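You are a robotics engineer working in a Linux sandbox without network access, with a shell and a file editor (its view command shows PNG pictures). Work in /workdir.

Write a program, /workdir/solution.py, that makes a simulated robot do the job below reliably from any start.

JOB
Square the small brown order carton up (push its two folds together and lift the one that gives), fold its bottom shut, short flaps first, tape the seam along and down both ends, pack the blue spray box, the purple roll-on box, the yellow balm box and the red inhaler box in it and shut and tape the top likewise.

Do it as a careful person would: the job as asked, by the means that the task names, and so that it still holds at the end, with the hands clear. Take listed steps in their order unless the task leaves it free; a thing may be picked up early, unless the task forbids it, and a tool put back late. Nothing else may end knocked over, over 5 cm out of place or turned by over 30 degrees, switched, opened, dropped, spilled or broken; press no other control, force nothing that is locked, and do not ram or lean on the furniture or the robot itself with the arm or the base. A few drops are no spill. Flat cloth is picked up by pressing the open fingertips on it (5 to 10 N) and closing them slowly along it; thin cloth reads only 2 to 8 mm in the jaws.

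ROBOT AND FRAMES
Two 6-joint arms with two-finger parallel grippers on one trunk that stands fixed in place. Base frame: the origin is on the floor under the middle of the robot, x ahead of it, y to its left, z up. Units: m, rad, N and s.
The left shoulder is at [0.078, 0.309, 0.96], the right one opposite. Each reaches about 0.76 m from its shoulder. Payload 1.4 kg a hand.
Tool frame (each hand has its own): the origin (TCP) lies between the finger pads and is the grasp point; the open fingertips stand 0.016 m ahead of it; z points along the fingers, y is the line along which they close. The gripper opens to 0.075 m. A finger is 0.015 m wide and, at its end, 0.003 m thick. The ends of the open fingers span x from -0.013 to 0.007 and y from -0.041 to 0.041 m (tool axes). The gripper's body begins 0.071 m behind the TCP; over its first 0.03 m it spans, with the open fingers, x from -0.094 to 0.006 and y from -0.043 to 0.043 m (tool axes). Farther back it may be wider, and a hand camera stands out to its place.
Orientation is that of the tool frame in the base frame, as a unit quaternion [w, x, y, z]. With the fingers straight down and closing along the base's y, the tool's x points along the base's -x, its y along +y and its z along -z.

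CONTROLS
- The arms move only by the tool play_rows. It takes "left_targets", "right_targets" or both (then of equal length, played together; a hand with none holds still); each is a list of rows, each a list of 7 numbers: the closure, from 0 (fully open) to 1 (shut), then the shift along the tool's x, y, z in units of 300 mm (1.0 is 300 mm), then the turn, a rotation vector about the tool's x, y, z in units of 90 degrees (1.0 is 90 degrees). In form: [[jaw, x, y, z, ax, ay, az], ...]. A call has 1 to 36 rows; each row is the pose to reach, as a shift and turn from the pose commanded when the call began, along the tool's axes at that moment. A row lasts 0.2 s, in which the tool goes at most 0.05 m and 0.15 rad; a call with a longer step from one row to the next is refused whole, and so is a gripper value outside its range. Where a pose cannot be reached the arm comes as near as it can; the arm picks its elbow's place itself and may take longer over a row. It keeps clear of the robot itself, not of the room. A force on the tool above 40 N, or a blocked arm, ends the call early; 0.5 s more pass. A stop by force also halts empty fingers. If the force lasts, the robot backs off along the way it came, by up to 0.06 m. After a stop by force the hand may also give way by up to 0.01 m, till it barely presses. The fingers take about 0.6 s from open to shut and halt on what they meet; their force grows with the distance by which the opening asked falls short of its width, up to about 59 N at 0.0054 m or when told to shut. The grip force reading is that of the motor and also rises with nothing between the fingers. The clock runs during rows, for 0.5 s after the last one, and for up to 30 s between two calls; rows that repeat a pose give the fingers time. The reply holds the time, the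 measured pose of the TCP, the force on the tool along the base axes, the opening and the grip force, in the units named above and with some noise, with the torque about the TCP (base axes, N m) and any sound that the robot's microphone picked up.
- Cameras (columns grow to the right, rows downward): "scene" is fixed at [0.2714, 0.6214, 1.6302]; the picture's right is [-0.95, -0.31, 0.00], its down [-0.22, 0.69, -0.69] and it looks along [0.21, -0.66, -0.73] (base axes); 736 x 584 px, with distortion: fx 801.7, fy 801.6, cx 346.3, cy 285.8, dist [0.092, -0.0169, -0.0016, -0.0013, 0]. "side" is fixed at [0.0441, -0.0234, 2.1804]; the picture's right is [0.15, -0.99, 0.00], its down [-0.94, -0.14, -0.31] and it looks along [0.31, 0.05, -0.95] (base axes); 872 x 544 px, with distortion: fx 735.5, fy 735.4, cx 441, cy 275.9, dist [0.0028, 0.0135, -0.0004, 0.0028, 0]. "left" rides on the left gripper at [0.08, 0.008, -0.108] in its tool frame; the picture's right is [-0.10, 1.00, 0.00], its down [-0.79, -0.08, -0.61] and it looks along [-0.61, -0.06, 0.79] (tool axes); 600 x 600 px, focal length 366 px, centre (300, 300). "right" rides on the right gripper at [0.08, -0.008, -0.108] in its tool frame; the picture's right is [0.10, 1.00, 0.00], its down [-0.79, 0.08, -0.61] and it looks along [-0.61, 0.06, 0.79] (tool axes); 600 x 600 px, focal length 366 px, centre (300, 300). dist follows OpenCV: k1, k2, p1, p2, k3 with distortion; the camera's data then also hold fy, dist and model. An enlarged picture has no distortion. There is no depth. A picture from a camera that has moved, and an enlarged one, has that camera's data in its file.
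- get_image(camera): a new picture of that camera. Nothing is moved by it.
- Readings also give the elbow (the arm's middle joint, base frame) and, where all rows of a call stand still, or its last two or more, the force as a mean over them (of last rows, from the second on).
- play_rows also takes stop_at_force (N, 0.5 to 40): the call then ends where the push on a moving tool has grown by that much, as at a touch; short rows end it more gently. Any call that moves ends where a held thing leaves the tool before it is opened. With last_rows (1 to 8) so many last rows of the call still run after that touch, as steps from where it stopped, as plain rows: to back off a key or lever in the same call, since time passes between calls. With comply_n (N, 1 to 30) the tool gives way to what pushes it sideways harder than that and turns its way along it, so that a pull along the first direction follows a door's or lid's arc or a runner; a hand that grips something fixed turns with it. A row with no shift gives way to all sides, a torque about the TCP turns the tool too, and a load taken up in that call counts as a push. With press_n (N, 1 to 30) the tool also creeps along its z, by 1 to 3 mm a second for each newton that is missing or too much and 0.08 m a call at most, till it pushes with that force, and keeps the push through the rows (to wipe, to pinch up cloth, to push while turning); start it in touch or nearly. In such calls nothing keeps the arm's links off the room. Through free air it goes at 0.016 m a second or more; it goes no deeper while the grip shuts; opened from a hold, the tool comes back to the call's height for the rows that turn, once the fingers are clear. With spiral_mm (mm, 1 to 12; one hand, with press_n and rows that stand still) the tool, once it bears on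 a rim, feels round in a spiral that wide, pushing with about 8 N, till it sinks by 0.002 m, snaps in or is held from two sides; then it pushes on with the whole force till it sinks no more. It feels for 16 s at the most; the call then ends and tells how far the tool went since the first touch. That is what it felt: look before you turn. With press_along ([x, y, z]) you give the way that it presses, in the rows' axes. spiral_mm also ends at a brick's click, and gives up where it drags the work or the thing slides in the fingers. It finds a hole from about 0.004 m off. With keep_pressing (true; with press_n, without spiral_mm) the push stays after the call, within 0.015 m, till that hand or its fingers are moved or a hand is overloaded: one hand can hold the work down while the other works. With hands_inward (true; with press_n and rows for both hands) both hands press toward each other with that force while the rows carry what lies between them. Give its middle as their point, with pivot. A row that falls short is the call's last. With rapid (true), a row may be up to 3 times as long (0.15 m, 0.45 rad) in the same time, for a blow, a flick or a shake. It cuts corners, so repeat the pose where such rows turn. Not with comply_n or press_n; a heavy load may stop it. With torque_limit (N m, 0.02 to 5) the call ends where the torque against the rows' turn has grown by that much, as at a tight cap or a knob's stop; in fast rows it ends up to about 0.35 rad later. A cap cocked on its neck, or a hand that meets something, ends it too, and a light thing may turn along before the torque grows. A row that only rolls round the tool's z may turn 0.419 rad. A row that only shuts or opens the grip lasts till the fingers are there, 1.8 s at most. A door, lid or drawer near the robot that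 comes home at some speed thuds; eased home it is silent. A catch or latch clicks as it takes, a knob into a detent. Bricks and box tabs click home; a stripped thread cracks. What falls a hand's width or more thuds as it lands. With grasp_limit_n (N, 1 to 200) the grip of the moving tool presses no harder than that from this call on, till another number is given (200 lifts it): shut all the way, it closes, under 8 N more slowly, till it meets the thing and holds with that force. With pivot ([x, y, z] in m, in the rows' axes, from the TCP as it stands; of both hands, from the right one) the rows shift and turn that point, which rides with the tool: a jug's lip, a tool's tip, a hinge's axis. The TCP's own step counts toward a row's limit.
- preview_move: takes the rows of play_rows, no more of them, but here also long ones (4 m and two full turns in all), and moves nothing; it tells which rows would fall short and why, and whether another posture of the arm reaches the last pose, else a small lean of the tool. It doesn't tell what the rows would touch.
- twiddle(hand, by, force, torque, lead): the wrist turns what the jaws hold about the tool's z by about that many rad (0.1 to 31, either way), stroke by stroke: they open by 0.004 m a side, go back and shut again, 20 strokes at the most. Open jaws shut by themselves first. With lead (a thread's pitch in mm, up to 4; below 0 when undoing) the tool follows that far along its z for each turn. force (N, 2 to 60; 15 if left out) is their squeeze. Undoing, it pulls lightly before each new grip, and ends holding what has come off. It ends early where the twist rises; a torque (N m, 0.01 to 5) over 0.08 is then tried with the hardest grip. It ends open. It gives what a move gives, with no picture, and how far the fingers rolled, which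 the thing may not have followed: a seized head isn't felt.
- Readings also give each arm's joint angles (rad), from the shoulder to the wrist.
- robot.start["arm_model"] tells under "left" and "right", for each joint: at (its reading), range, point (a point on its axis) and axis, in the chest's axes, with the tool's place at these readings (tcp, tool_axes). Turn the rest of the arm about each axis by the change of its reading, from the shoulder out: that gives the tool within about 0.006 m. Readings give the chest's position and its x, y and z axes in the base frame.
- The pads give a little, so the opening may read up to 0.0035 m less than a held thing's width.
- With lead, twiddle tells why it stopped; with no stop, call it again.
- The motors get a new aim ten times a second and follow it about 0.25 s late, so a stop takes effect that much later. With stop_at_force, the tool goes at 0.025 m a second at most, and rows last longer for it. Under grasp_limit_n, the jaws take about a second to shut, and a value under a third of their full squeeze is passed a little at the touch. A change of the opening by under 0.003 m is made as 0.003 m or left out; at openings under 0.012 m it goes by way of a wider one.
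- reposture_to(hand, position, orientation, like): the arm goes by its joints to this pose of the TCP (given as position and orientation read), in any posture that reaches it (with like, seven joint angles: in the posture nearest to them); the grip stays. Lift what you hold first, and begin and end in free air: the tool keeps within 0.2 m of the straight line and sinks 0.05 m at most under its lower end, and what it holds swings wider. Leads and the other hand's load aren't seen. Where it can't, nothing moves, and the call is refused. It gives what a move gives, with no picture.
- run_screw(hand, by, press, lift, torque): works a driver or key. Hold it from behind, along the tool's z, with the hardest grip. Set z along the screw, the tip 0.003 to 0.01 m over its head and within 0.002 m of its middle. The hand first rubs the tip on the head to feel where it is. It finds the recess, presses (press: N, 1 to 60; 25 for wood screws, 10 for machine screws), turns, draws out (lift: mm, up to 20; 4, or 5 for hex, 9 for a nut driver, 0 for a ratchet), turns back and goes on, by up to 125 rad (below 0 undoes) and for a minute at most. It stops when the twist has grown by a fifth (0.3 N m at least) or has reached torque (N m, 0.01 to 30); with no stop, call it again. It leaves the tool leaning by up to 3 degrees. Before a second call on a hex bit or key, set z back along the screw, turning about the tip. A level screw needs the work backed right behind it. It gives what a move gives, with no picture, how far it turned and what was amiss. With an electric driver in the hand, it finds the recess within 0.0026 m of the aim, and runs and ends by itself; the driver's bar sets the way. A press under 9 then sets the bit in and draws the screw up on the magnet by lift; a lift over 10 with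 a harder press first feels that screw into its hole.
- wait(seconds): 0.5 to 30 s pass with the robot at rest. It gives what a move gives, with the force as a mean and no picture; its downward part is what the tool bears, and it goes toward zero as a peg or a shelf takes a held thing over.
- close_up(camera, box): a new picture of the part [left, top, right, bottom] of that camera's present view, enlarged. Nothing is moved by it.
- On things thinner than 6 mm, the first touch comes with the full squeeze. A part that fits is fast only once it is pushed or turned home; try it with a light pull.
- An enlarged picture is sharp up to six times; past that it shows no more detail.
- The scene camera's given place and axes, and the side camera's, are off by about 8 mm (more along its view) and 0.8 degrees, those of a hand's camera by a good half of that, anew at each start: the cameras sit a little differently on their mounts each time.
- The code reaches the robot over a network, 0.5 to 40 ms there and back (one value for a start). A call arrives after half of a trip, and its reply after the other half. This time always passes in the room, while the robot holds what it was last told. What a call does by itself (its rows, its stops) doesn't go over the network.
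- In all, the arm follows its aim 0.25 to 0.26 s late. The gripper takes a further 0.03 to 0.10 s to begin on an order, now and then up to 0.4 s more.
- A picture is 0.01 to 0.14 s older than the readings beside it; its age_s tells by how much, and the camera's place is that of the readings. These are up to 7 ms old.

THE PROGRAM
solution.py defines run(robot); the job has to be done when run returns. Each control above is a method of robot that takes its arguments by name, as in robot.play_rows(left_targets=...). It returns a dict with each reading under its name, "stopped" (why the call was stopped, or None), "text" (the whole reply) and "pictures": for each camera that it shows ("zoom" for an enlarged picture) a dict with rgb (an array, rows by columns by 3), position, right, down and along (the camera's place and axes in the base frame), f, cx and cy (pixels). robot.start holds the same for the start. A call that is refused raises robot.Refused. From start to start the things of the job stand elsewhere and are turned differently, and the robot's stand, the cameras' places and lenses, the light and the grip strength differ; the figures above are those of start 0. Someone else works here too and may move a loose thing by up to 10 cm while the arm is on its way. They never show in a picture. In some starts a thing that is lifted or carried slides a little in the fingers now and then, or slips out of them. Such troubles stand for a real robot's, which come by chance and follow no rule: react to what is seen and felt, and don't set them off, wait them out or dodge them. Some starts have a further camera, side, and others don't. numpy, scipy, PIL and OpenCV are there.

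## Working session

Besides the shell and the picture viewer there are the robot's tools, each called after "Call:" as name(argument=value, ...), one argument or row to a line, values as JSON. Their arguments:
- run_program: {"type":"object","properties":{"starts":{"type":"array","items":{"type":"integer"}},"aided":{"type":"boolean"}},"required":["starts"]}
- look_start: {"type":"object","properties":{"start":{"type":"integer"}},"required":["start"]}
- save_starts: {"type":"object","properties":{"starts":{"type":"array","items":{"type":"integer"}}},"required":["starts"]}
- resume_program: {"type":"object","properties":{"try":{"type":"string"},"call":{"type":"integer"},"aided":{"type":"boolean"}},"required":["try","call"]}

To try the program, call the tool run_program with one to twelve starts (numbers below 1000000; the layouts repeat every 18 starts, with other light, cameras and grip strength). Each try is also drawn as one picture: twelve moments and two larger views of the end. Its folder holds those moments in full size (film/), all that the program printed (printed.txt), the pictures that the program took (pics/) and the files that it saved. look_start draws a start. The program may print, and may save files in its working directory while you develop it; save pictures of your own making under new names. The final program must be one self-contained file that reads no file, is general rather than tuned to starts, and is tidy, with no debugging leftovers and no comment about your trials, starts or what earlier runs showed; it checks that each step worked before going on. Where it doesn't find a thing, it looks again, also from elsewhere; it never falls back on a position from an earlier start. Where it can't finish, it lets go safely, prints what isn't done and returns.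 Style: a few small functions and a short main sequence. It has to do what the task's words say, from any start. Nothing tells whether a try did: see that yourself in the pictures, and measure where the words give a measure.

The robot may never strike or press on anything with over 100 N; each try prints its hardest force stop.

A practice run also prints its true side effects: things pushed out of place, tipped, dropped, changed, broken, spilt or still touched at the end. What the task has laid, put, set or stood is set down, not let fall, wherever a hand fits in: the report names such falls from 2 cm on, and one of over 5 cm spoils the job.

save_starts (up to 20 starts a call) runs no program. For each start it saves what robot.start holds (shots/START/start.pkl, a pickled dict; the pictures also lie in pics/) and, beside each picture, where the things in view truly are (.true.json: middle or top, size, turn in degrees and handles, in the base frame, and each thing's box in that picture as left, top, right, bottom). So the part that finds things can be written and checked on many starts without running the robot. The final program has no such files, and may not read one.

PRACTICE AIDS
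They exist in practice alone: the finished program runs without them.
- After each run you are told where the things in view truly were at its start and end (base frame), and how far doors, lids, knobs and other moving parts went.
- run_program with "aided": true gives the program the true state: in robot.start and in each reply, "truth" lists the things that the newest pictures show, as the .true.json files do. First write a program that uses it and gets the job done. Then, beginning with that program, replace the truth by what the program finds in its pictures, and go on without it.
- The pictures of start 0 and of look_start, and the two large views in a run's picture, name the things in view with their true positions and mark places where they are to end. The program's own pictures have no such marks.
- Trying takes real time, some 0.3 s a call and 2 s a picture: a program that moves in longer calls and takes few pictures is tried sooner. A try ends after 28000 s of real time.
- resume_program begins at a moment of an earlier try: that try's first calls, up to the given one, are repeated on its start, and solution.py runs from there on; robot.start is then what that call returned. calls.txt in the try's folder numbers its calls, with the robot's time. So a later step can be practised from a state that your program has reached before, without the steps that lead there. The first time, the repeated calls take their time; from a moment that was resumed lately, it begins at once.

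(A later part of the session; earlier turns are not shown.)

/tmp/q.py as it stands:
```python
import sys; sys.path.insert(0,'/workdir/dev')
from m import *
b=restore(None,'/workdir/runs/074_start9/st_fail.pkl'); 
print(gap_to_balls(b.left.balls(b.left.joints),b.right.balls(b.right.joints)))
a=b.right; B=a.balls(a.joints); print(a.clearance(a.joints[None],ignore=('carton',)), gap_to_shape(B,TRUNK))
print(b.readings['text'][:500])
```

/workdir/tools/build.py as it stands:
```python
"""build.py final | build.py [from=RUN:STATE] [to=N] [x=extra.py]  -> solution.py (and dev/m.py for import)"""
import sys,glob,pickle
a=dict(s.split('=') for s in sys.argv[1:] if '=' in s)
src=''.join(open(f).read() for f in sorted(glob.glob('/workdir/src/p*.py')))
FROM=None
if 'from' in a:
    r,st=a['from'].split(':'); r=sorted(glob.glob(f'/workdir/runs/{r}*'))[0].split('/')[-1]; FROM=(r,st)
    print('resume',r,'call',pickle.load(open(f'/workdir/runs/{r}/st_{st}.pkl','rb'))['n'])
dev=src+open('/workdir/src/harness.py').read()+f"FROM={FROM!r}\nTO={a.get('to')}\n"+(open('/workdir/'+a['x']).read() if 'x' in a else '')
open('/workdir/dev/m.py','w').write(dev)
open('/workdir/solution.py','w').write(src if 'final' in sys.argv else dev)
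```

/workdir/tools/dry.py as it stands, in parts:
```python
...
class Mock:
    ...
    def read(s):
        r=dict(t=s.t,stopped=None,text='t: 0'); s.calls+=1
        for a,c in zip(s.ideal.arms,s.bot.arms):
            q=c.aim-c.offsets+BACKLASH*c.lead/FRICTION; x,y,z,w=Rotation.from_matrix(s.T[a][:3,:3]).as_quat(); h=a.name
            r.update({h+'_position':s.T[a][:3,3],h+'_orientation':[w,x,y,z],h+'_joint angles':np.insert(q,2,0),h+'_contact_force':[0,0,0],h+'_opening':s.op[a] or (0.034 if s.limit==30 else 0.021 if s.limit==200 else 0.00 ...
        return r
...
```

```bash
cd /workdir; ls; wc -l src/*.py; ls runs | tail -12
```

```text
dev
pics
runs
shots
solution.py
src
start0
tools
v
x
   211 src/harness.py
   149 src/p1_geometry.py
   437 src/p2_arm.py
   247 src/p3_vision.py
   377 src/p4_things.py
   419 src/p5_boxes.py
   172 src/p6_square.py
   346 src/p7_close.py
   223 src/p8_tape.py
   142 src/p8b_pack.py
    72 src/p9_main.py
  2795 total
109_start8
110_start8
111_start16
112_start16
113_start16
114_start16
115_start0
115_start1
115_start13
115_start16
115_start2
115_start4
```

```bash
cd /workdir; python3 tools/build.py x=x/q.py; cat x/q.py; python3 -c "import ast;ast.parse(open('solution.py').read())"; nproc; free -g
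```

```text
QUIET = True
2
               total        used        free      shared  buff/cache   available
Mem:               3           0           2           0           1           3
Swap:              0           0           0
```

Call:
run_program(
  starts=[0,2,4,13,5,6],
  aided=true,
)

```text
start 0: the program ran to its end; ended at 1628 s after 1127 calls; force stops 0; side effects: none; picture: runs/116_start0/film.png
truly, at the start (base frame, m): small brown order carton middle [0.51, -0.21, 0.742], turned -100.0 degrees; blue spray box middle [0.511, 0.221, 0.781], turned 3.0 degrees; small brown order carton inside top [0.464, -0.201, 0.818], turned -100.0 degrees; purple roll-on box middle [0.575, 0.15, 0.781], turned -5.0 degrees; yellow balm box middle [0.497, 0.081, 0.781], turned 6.0 degrees; red inhaler box middle [0.504, -0.012, 0.757], turned 0.0 degrees; small brown order carton front bottom flap middle [0.42, -0.194, 0.742], turned to 0.0 degrees (shut 90.0, open 0.0); small brown order carton left bottom flap middle [0.428, -0.169, 0.748], turned to 0.0 degrees (shut 90.0, open 0.0); small brown order carton back bottom flap middle [0.393, -0.341, 0.751], turned to 0.0 degrees (shut 90.0, open 0.0); small brown order carton left wall middle [0.514, -0.185, 0.748], turned to 2.0 degrees (shut 90.0, open 0.0); small brown order carton back wall middle [0.483, -0.357, 0.751], turned to 178.0 degrees (shut 90.0, open 0.0); small brown order carton left top flap middle [0.601, -0.201, 0.748], turned to 0.0 degrees (shut 90.0, open 0.0); small brown order carton front top flap middle [0.6, -0.226, 0.742], turned to 0.0 degrees (shut 90.0, open 0.0); small brown order carton back top flap middle [0.573, -0.374, 0.751], turned to 0.0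 degrees (shut 90.0, open 0.0)
truly, at the end (base frame, m): small brown order carton middle [0.541, -0.107, 0.795], turned -45.0 degrees; blue spray box middle [0.544, -0.22, 0.788], turned 47.0 degrees; small brown order carton inside top [0.486, -0.161, 0.748], turned -45.0 degrees; purple roll-on box middle [0.434, -0.11, 0.788], turned 44.0 degrees; yellow balm box middle [0.461, -0.139, 0.788], turned 44.0 degrees; red inhaler box middle [0.516, -0.186, 0.788], turned -135.0 degrees
truly, parts that move: small brown order carton front bottom flap turns from 90 (shut) to 0 (open) degrees: 0 at the start, -1.5 to 90.3 on the way, 90 at the end; small brown order carton left bottom flap turns from 90 (shut) to 0 (open) degrees: 0 at the start, 0 to 110.2 on the way, 89.7 at the end; small brown order carton back bottom flap turns from 90 (shut) to 0 (open) degrees: 0 at the start, -1.7 to 90.3 on the way, 90 at the end; small brown order carton left wall turns from 90 (shut) to 0 (open) degrees: 2 at the start, 2 to 135 on the way, 88.3 at the end; small brown order carton back wall turns from 90 (shut) to 0 (open) degrees: 178 at the start, 45 to 178 on the way, 91.7 at the end; small brown order carton left top flap turns from 90 (shut) to 0 (open) degrees: 0 at the start, 0 to 100.3 on the way, 90 at the end; small brown order carton front top flap turns from 90 (shut) to 0 (open) degrees: 0 at the start, -1.9 to 90.3 on the way, 90.3 at the end; small brown order carton back top flap turns from 90 (shut) to 0 (open) degrees: 0 at the start, -15.9 to 90.3 on the way, 90.1 at the end

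start 2: the program ran to its end; ended at 1788 s after 1252 calls; force stops 0; side effects: none; picture: runs/116_start2/film.png
truly, at the start (base frame, m): small brown order carton middle [0.425, -0.182, 0.742], turned -71.0 degrees; blue spray box middle [0.386, 0.195, 0.757], turned 170.0 degrees; small brown order carton inside top [0.38, -0.197, 0.818], turned -71.0 degrees; purple roll-on box middle [0.464, -0.002, 0.757], turned -177.0 degrees; yellow balm box middle [0.469, 0.087, 0.757], turned -176.0 degrees; red inhaler box middle [0.302, 0.03, 0.757], turned 37.0 degrees; small brown order carton left bottom flap middle [0.334, -0.186, 0.748], turned to 0.0 degrees (shut 90.0, open 0.0); small brown order carton front bottom flap middle [0.338, -0.211, 0.742], turned to 0.0 degrees (shut 90.0, open 0.0); small brown order carton left wall middle [0.417, -0.158, 0.748], turned to 2.0 degrees (shut 90.0, open 0.0); small brown order carton left top flap middle [0.499, -0.13, 0.748], turned to 0.0 degrees (shut 90.0, open 0.0); small brown order carton front top flap middle [0.511, -0.152, 0.742], turned to 0.0 degrees (shut 90.0, open 0.0); small brown order carton back bottom flap middle [0.387, -0.353, 0.751], turned to 0.0 degrees (shut 90.0, open 0.0); carton leaflet middle [0.644, 0.065, 0.873], turned -90.0 degrees; small brown order carton back wall middle [0.473, -0.323, 0.751], turned to 178.0 degrees (shut 90.0, open 0.0); small brown order carton right bottom flap middle [0.399, -0.376, 0.744], turned to -0.0 degrees (shut 90.0, open 0.0); small brown order carton right wall middle [0.481, -0.347, 0.744], turned to 2.0 degrees (shut 90.0, open 0.0)
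truly, at the end (base frame, m): small brown order carton middle [0.472, -0.11, 0.795], turned -51.0 degrees; purple roll-on box middle [0.396, -0.132, 0.788], turned -142.0 degrees; red inhaler box middle [0.442, -0.188, 0.788], turned 39.0 degrees; red tape gun middle [0.449, -0.573, 0.769], turned 10.0 degrees
truly, parts that move: small brown order carton left bottom flap turns from 90 (shut) to 0 (open) degrees: 0 at the start, 0 to 111.5 on the way, 89.7 at the end; small brown order carton front bottom flap turns from 90 (shut) to 0 (open) degrees: 0 at the start, -0.7 to 90.3 on the way, 90 at the end; small brown order carton left wall turns from 90 (shut) to 0 (open) degrees: 2 at the start, 2 to 135 on the way, 88.2 at the end; small brown order carton left top flap turns from 90 (shut) to 0 (open) degrees: 0 at the start, -1.1 to 100.2 on the way, 90 at the end; small brown order carton front top flap turns from 90 (shut) to 0 (open) degrees: 0 at the start, -2.5 to 90.3 on the way, 90.3 at the end; small brown order carton back bottom flap turns from 90 (shut) to 0 (open) degrees: 0 at the start, -1.9 to 90.3 on the way, 90 at the end; small brown order carton back wall turns from 90 (shut) to 0 (open) degrees: 178 at the start, 45 to 178 on the way, 91.8 at the end; small brown order carton right bottom flap turns from 90 (shut) to 0 (open) degrees: -0 at the start, -0 to 100.3 on the way, 89.7 at the end
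!! call 85 store_boxes:1626 tumble:1434
Trouble: the red box cannot be stood up where it is
!! call 1069 shut_and_tape:2365 fold_flaps:2147 press_near_flap:2132 settle:396 settle:534 send:490 take:500
Trouble: a move ended early: stopped in row 1 (left hand): the arm was blocked (hand on something outside); the commanded pose is now the measured one

start 4: the program ran to its end; ended at 1047 s after 652 calls; force stops 0; side effects: order carton is still touched; picture: runs/116_start4/film.png
truly, at the start (base frame, m): small brown order carton middle [0.51, -0.115, 0.742], turned -90.0 degrees; blue spray box middle [0.475, 0.265, 0.781], turned 0.0 degrees; small brown order carton inside top [0.463, -0.115, 0.818], turned -90.0 degrees; purple roll-on box middle [0.479, 0.197, 0.781], turned 0.0 degrees; yellow balm box middle [0.541, 0.129, 0.757], turned 0.0 degrees; red inhaler box middle [0.479, 0.061, 0.781], turned 0.0 degrees; small brown order carton left bottom flap middle [0.423, -0.09, 0.748], turned to 0.0 degrees (shut 90.0, open 0.0); small brown order carton front bottom flap middle [0.419, -0.115, 0.742], turned to 0.0 degrees (shut 90.0, open 0.0); small brown order carton back bottom flap middle [0.419, -0.265, 0.751], turned to 0.0 degrees (shut 90.0, open 0.0); small brown order carton left wall middle [0.51, -0.09, 0.748], turned to 2.0 degrees (shut 90.0, open 0.0); small brown order carton back wall middle [0.51, -0.265, 0.751], turned to 178.0 degrees (shut 90.0, open 0.0); small brown order carton left top flap middle [0.597, -0.09, 0.748], turned to 0.0 degrees (shut 90.0, open 0.0); small brown order carton front top flap middle [0.601, -0.115, 0.742], turned to 0.0 degrees (shut 90.0, open 0.0)
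truly, at the end (base frame, m): small brown order carton middle [0.2, 0.071, 0.832], turned -74.0 degrees; blue spray box middle [0.668, -0.185, 0.781], turned -1.0 degrees; small brown order carton inside top [0.256, 0.093, 0.899], turned -74.0 degrees; purple roll-on box middle [0.667, -0.256, 0.781], turned 0.0 degrees; yellow balm box middle [0.669, -0.396, 0.781], turned 1.0 degrees; red inhaler box middle [0.667, -0.327, 0.781], turned 0.0 degrees; red tape gun middle [0.446, -0.539, 0.769], turned 31.0 degrees; small brown order carton left wall middle [0.242, 0.191, 0.845], turned to 89.9 degrees (shut 90.0, open 0.0); small brown order carton left bottom flap middle [0.237, 0.154, 0.897], turned to 86.9 degrees (shut 90.0, open 0.0)
truly, parts that move: small brown order carton left bottom flap turns from 90 (shut) to 0 (open) degrees: 0 at the start, 0 to 105.4 on the way, 86.9 at the end; small brown order carton front bottom flap turns from 90 (shut) to 0 (open) degrees: 0 at the start, -0.8 to 90.3 on the way, 49.2 at the end; small brown order carton back bottom flap turns from 90 (shut) to 0 (open) degrees: 0 at the start, -1.9 to 90.3 on the way, 49.7 at the end; small brown order carton left wall turns from 90 (shut) to 0 (open) degrees: 2 at the start, 2 to 135 on the way, 89.9 at the end; small brown order carton back wall turns from 90 (shut) to 0 (open) degrees: 178 at the start, 45 to 178 on the way, 90.1 at the end; small brown order carton left top flap turns from 90 (shut) to 0 (open) degrees: 0 at the start, 0 to 2.5 on the way, 0.4 at the end; small brown order carton front top flap turns from 90 (shut) to 0 (open) degrees: 0 at the start, -2.4 to 1.7 on the way, -0.4 at the end; small brown order carton back top flap turns from 90 (shut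) to 0 (open) degrees: 0 at the start, 0 to 3.9 on the way, 0.5 at the end
!! call 575 shut_and_tape:2369 check_tape:2789 check_tape:2356
Trouble: the flaps are not shut
!! call 614 take_stock:2547 find_carton:1864
Trouble: the carton is not clearly seen
!! call 652 take_stock:2547 find_carton:1864
Trouble: the carton is not clearly seen
FAILED at call 652 run:2667 Trouble('gave up')

start 13: the program ran to its end; ended at 1691 s after 1170 calls; force stops 1, the hardest at 40 N; side effects: none; picture: runs/116_start13/film.png
truly, at the start (base frame, m): small brown order carton middle [0.476, -0.276, 0.742], turned -102.0 degrees; blue spray box middle [0.47, 0.125, 0.781], turned -7.0 degrees; small brown order carton inside top [0.43, -0.266, 0.818], turned -102.0 degrees; purple roll-on box middle [0.536, 0.041, 0.757], turned 177.0 degrees; yellow balm box middle [0.475, -0.021, 0.781], turned 0.0 degrees; red inhaler box middle [0.509, -0.097, 0.757], turned -5.0 degrees; small brown order carton left bottom flap middle [0.395, -0.234, 0.748], turned to 0.0 degrees (shut 90.0, open 0.0); small brown order carton front bottom flap middle [0.386, -0.257, 0.742], turned to 0.0 degrees (shut 90.0, open 0.0); small brown order carton left wall middle [0.481, -0.251, 0.748], turned to 2.0 degrees (shut 90.0, open 0.0); small brown order carton back bottom flap middle [0.356, -0.404, 0.751], turned to 0.0 degrees (shut 90.0, open 0.0); small brown order carton right bottom flap middle [0.354, -0.43, 0.744], turned to -0.0 degrees (shut 90.0, open 0.0); small brown order carton back wall middle [0.445, -0.423, 0.751], turned to 178.0 degrees (shut 90.0, open 0.0); small brown order carton right wall middle [0.44, -0.448, 0.744], turned to 2.0 degrees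 (shut 90.0, open 0.0); small brown order carton left top flap middle [0.566, -0.269, 0.748], turned to 0.0 degrees (shut 90.0, open 0.0); small brown order carton front top flap middle [0.565, -0.295, 0.742], turned to 0.0 degrees (shut 90.0, open 0.0); small brown order carton back top flap middle [0.535, -0.441, 0.751], turned to 0.0 degrees (shut 90.0, open 0.0)
truly, at the end (base frame, m): small brown order carton middle [0.486, -0.119, 0.795], turned -48.0 degrees; blue spray box middle [0.486, -0.234, 0.788], turned 44.0 degrees; small brown order carton inside top [0.428, -0.17, 0.748], turned -48.0 degrees; purple roll-on box middle [0.459, -0.199, 0.788], turned -137.0 degrees; yellow balm box middle [0.407, -0.145, 0.788], turned 41.0 degrees; red inhaler box middle [0.381, -0.116, 0.788], turned -137.0 degrees
truly, parts that move: small brown order carton left bottom flap turns from 90 (shut) to 0 (open) degrees: 0 at the start, 0 to 89.7 on the way, 89.7 at the end; small brown order carton front bottom flap turns from 90 (shut) to 0 (open) degrees: 0 at the start, 0 to 90 on the way, 90 at the end; small brown order carton left wall turns from 90 (shut) to 0 (open) degrees: 2 at the start, 2 to 87.5 on the way, 87.5 at the end; small brown order carton back bottom flap turns from 90 (shut) to 0 (open) degrees: 0 at the start, 0 to 90 on the way, 90 at the end; small brown order carton right bottom flap turns from 90 (shut) to 0 (open) degrees: -0 at the start, -0 to 89.7 on the way, 89.7 at the end; small brown order carton back wall turns from 90 (shut) to 0 (open) degrees: 178 at the start, 92.5 to 178 on the way, 92.5 at the end; small brown order carton right wall turns from 90 (shut) to 0 (open) degrees: 2 at the start, 2 to 87.5 on the way, 87.5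 at the end; small brown order carton left top flap turns from 90 (shut) to 0 (open) degrees: 0 at the start, -0.9 to 100.3 on the way, 90 at the end
!! call 903 pack_boxes:2509 bring_box_near:2456 carry_box:1560 pick_box:1513 travel:423 send:490 take:500
Trouble: a move ended early: stopped in row 5 (right hand): the force on the tool passed its limit at 40 N (the readings are from after the stop); the

start 5: the program ran to its end; ended at 1699 s after 1189 calls; force stops 0; side effects: none; picture: runs/116_start5/film.png
truly, at the start (base frame, m): small brown order carton middle [0.41, -0.115, 0.742], turned -90.0 degrees; blue spray box middle [0.401, 0.316, 0.757], turned -85.0 degrees; small brown order carton inside top [0.363, -0.115, 0.818], turned -90.0 degrees; purple roll-on box middle [0.379, 0.197, 0.781], turned 0.0 degrees; yellow balm box middle [0.437, 0.1, 0.757], turned 107.0 degrees; red inhaler box middle [0.293, 0.035, 0.757], turned 3.0 degrees; small brown order carton left bottom flap middle [0.323, -0.09, 0.748], turned to 0.0 degrees (shut 90.0, open 0.0); small brown order carton front bottom flap middle [0.319, -0.115, 0.742], turned to 0.0 degrees (shut 90.0, open 0.0); small brown order carton left wall middle [0.41, -0.09, 0.748], turned to 2.0 degrees (shut 90.0, open 0.0); small brown order carton back bottom flap middle [0.319, -0.265, 0.751], turned to 0.0 degrees (shut 90.0, open 0.0); small brown order carton back wall middle [0.41, -0.265, 0.751], turned to 178.0 degrees (shut 90.0, open 0.0); small brown order carton right bottom flap middle [0.323, -0.29, 0.744], turned to -0.0 degrees (shut 90.0, open 0.0); small brown order carton left top flap middle [0.497, -0.09, 0.748], turned to 0.0 degrees (shut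 90.0, open 0.0); small brown order carton right wall middle [0.41, -0.29, 0.744], turned to 2.0 degrees (shut 90.0, open 0.0); small brown order carton front top flap middle [0.501, -0.115, 0.742], turned to 0.0 degrees (shut 90.0, open 0.0); small brown order carton back top flap middle [0.501, -0.265, 0.751], turned to 0.0 degrees (shut 90.0, open 0.0)
truly, at the end (base frame, m): small brown order carton middle [0.481, -0.114, 0.795], turned -49.0 degrees; red tape gun middle [0.451, -0.522, 0.769], turned 10.0 degrees
truly, parts that move: small brown order carton left bottom flap turns from 90 (shut) to 0 (open) degrees: 0 at the start, 0 to 103 on the way, 89.7 at the end; small brown order carton front bottom flap turns from 90 (shut) to 0 (open) degrees: 0 at the start, -1 to 90.3 on the way, 90 at the end; small brown order carton left wall turns from 90 (shut) to 0 (open) degrees: 2 at the start, 2 to 135 on the way, 89.4 at the end; small brown order carton back bottom flap turns from 90 (shut) to 0 (open) degrees: 0 at the start, -1.9 to 90.3 on the way, 90 at the end; small brown order carton back wall turns from 90 (shut) to 0 (open) degrees: 178 at the start, 45 to 178 on the way, 90.6 at the end; small brown order carton right bottom flap turns from 90 (shut) to 0 (open) degrees: -0 at the start, -0 to 97.9 on the way, 89.7 at the end; small brown order carton left top flap turns from 90 (shut) to 0 (open) degrees: 0 at the start, 0 to 100.2 on the way, 90 at the end; small brown order carton right wall turns from 90 (shut) to 0 (open) degrees: 2 at the start, 2 to 135 on the way, 89.4 at the end
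!! call 552 shut_and_tape:2366 take_gun:2239 pick_gun:2186 track_gun:2175 search_gun:1126 find_gun:1113
Trouble: the tape gun's handle is not in sight

start 6: the program ran to its end; ended at 1659 s after 1148 calls; force stops 1, the hardest at 40 N; side effects: none; picture: runs/116_start6/film.png
truly, at the start (base frame, m): small brown order carton middle [0.465, -0.149, 0.742], turned -99.0 degrees; blue spray box middle [0.508, 0.298, 0.757], turned 71.0 degrees; small brown order carton inside top [0.418, -0.142, 0.818], turned -99.0 degrees; purple roll-on box middle [0.596, 0.138, 0.757], turned 95.0 degrees; yellow balm box middle [0.415, 0.117, 0.781], turned 3.0 degrees; red inhaler box middle [0.538, 0.025, 0.781], turned -164.0 degrees; small brown order carton left bottom flap middle [0.382, -0.111, 0.748], turned to 0.0 degrees (shut 90.0, open 0.0); small brown order carton front bottom flap middle [0.375, -0.135, 0.742], turned to 0.0 degrees (shut 90.0, open 0.0); small brown order carton back bottom flap middle [0.352, -0.283, 0.751], turned to 0.0 degrees (shut 90.0, open 0.0); small brown order carton left wall middle [0.469, -0.125, 0.748], turned to 2.0 degrees (shut 90.0, open 0.0); small brown order carton right bottom flap middle [0.352, -0.309, 0.744], turned to -0.0 degrees (shut 90.0, open 0.0); small brown order carton back wall middle [0.442, -0.298, 0.751], turned to 178.0 degrees (shut 90.0, open 0.0); small brown order carton right wall middle [0.438, -0.323, 0.744], turned to 2.0 degrees (shut 90.0, open 0.0); small brown order carton left top flap middle [0.555, -0.138, 0.748], turned to 0.0 degrees (shut 90.0, open 0.0); small brown order carton front top flap middle [0.555, -0.164, 0.742], turned to 0.0 degrees (shut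 90.0, open 0.0); small brown order carton back top flap middle [0.532, -0.312, 0.751], turned to 0.0 degrees (shut 90.0, open 0.0)
truly, at the end (base frame, m): small brown order carton middle [0.487, -0.112, 0.795], turned -47.0 degrees; blue spray box middle [0.409, -0.136, 0.788], turned -139.0 degrees; small brown order carton inside top [0.431, -0.164, 0.748], turned -47.0 degrees; purple roll-on box middle [0.459, -0.191, 0.788], turned -138.0 degrees; yellow balm box middle [0.488, -0.224, 0.788], turned 44.0 degrees; red inhaler box middle [0.379, -0.108, 0.788], turned -137.0 degrees
truly, parts that move: small brown order carton left bottom flap turns from 90 (shut) to 0 (open) degrees: 0 at the start, 0 to 103.9 on the way, 89.7 at the end; small brown order carton front bottom flap turns from 90 (shut) to 0 (open) degrees: 0 at the start, -1.1 to 90.3 on the way, 90 at the end; small brown order carton back bottom flap turns from 90 (shut) to 0 (open) degrees: 0 at the start, -2 to 90.3 on the way, 90 at the end; small brown order carton left wall turns from 90 (shut) to 0 (open) degrees: 2 at the start, 2 to 135 on the way, 88.5 at the end; small brown order carton right bottom flap turns from 90 (shut) to 0 (open) degrees: -0 at the start, -0 to 97.2 on the way, 89.7 at the end; small brown order carton back wall turns from 90 (shut) to 0 (open) degrees: 178 at the start, 45 to 178 on the way, 91.5 at the end; small brown order carton right wall turns from 90 (shut) to 0 (open) degrees: 2 at the start, 2 to 135 on the way, 88.5 at the end; small brown order carton left top flap turns from 90 (shut) to 0 (open) degrees: 0 at the start, -0.6 to 100.3 on the way, 90 at the end
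!! call 364 square_carton:1795 push_folds:1752 push:1748 send:490 take:500
Trouble: a move ended early: stopped in row 3 (left hand): the force on the tool passed its limit at 40 N (the readings are from after the stop); the
```

```bash
cd /workdir; for s in 0 2 13 5 6 4; do echo "== $s"; grep -n -i -E "contrast|trouble|!!|tape" runs/116_start$s/log.txt | cut -c1-200 | head -20; done
```

```text
== 0
43:  608 tape 4 [33 32 32 32 34 32 31  9 10 49 31]
44:== 7 shut and tape its bottom: call 608 t=928 real 223 cpu 16
81:  1094 tape 8 [33 33 33 34 33 34 33 20 19 35 33]
82:== 10 shut and tape its top: call 1094 t=1583 real 267 cpu 15
85:== 11 put the tape gun back: call 1118 t=1617 real 19 cpu 2
== 2
10:!! call 85 store_boxes:1626 tumble:1434
11:Trouble: the red box cannot be stood up where it is
46:  678 tape 8 [30 30 30 30 31 32 33 17 19 33 32]
47:== 7 shut and tape its bottom: call 678 t=1005 real 202 cpu 14
75:!! call 1069 shut_and_tape:2365 fold_flaps:2147 press_near_flap:2132 settle:396 settle:534 send:490 take:500
76:Trouble: a move ended early: stopped in row 1 (left hand): the arm was blocked (hand on something outside); the commanded pose is now the measured one
88:  1219 tape 4 [30 29 29 28 31 30 28 24 23 32 32]
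89:== 10 shut and tape its top: call 1219 t=1745 real 283 cpu 20
92:== 11 put the tape gun back: call 1244 t=1779 real 17 cpu 1
== 13
45:  678 tape 4 [24 21 24 27 28 27 24 21 21 32 31]
46:== 7 shut and tape its bottom: call 678 t=1020 real 221 cpu 16
63:!! call 903 pack_boxes:2509 bring_box_near:2456 carry_box:1560 pick_box:1513 travel:423 send:490 take:500
64:Trouble: a move ended early: stopped in row 5 (right hand): the force on the tool passed its limit at 40 N (the readings are from after the stop); the commanded pose is now the measured one
81:  1137 tape 4 [27 26 24 25 26 28 27 19 19 28 27]
82:== 10 shut and tape its top: call 1137 t=1646 real 194 cpu 8
85:== 11 put the tape gun back: call 1161 t=1679 real 19 cpu 1
== 5
37:!! call 552 shut_and_tape:2366 take_gun:2239 pick_gun:2186 track_gun:2175 search_gun:1126 find_gun:1113
38:Trouble: the tape gun's handle is not in sight
50:  694 tape 4 [32 32 31 31 31 31 32 20 18 32 30]
51:== 7 shut and tape its bottom: call 694 t=1032 real 314 cpu 38
85:  1156 tape 4 [28 28 29 29 45 41 31 24 24 31 30]
86:== 10 shut and tape its top: call 1156 t=1655 real 245 cpu 12
89:== 11 put the tape gun back: call 1181 t=1689 real 16 cpu 1
== 6
23:!! call 364 square_carton:1795 push_folds:1752 push:1748 send:490 take:500
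24:Trouble: a move ended early: stopped in row 3 (left hand): the force on the tool passed its limit at 40 N (the readings are from after the stop); the commanded pose is now the measured one
44:  670 tape 8 [31 29 32 32 32 30 30 23 20 31 30]
45:== 7 shut and tape its bottom: call 670 t=987 real 192 cpu 12
77:  1114 tape 4 [28 27 28 28 28 29 28 21 19 31 29]
78:== 10 shut and tape its top: call 1114 t=1613 real 219 cpu 10
81:== 11 put the tape gun back: call 1139 t=1646 real 20 cpu 2
== 4
39:!! call 575 shut_and_tape:2369 check_tape:2789 check_tape:2356
40:Trouble: the flaps are not shut
41:!! call 614 take_stock:2547 find_carton:1864
42:Trouble: the carton is not clearly seen
43:!! call 652 take_stock:2547 find_carton:1864
44:Trouble: the carton is not clearly seen
45:FAILED at call 652 run:2667 Trouble('gave up')
```

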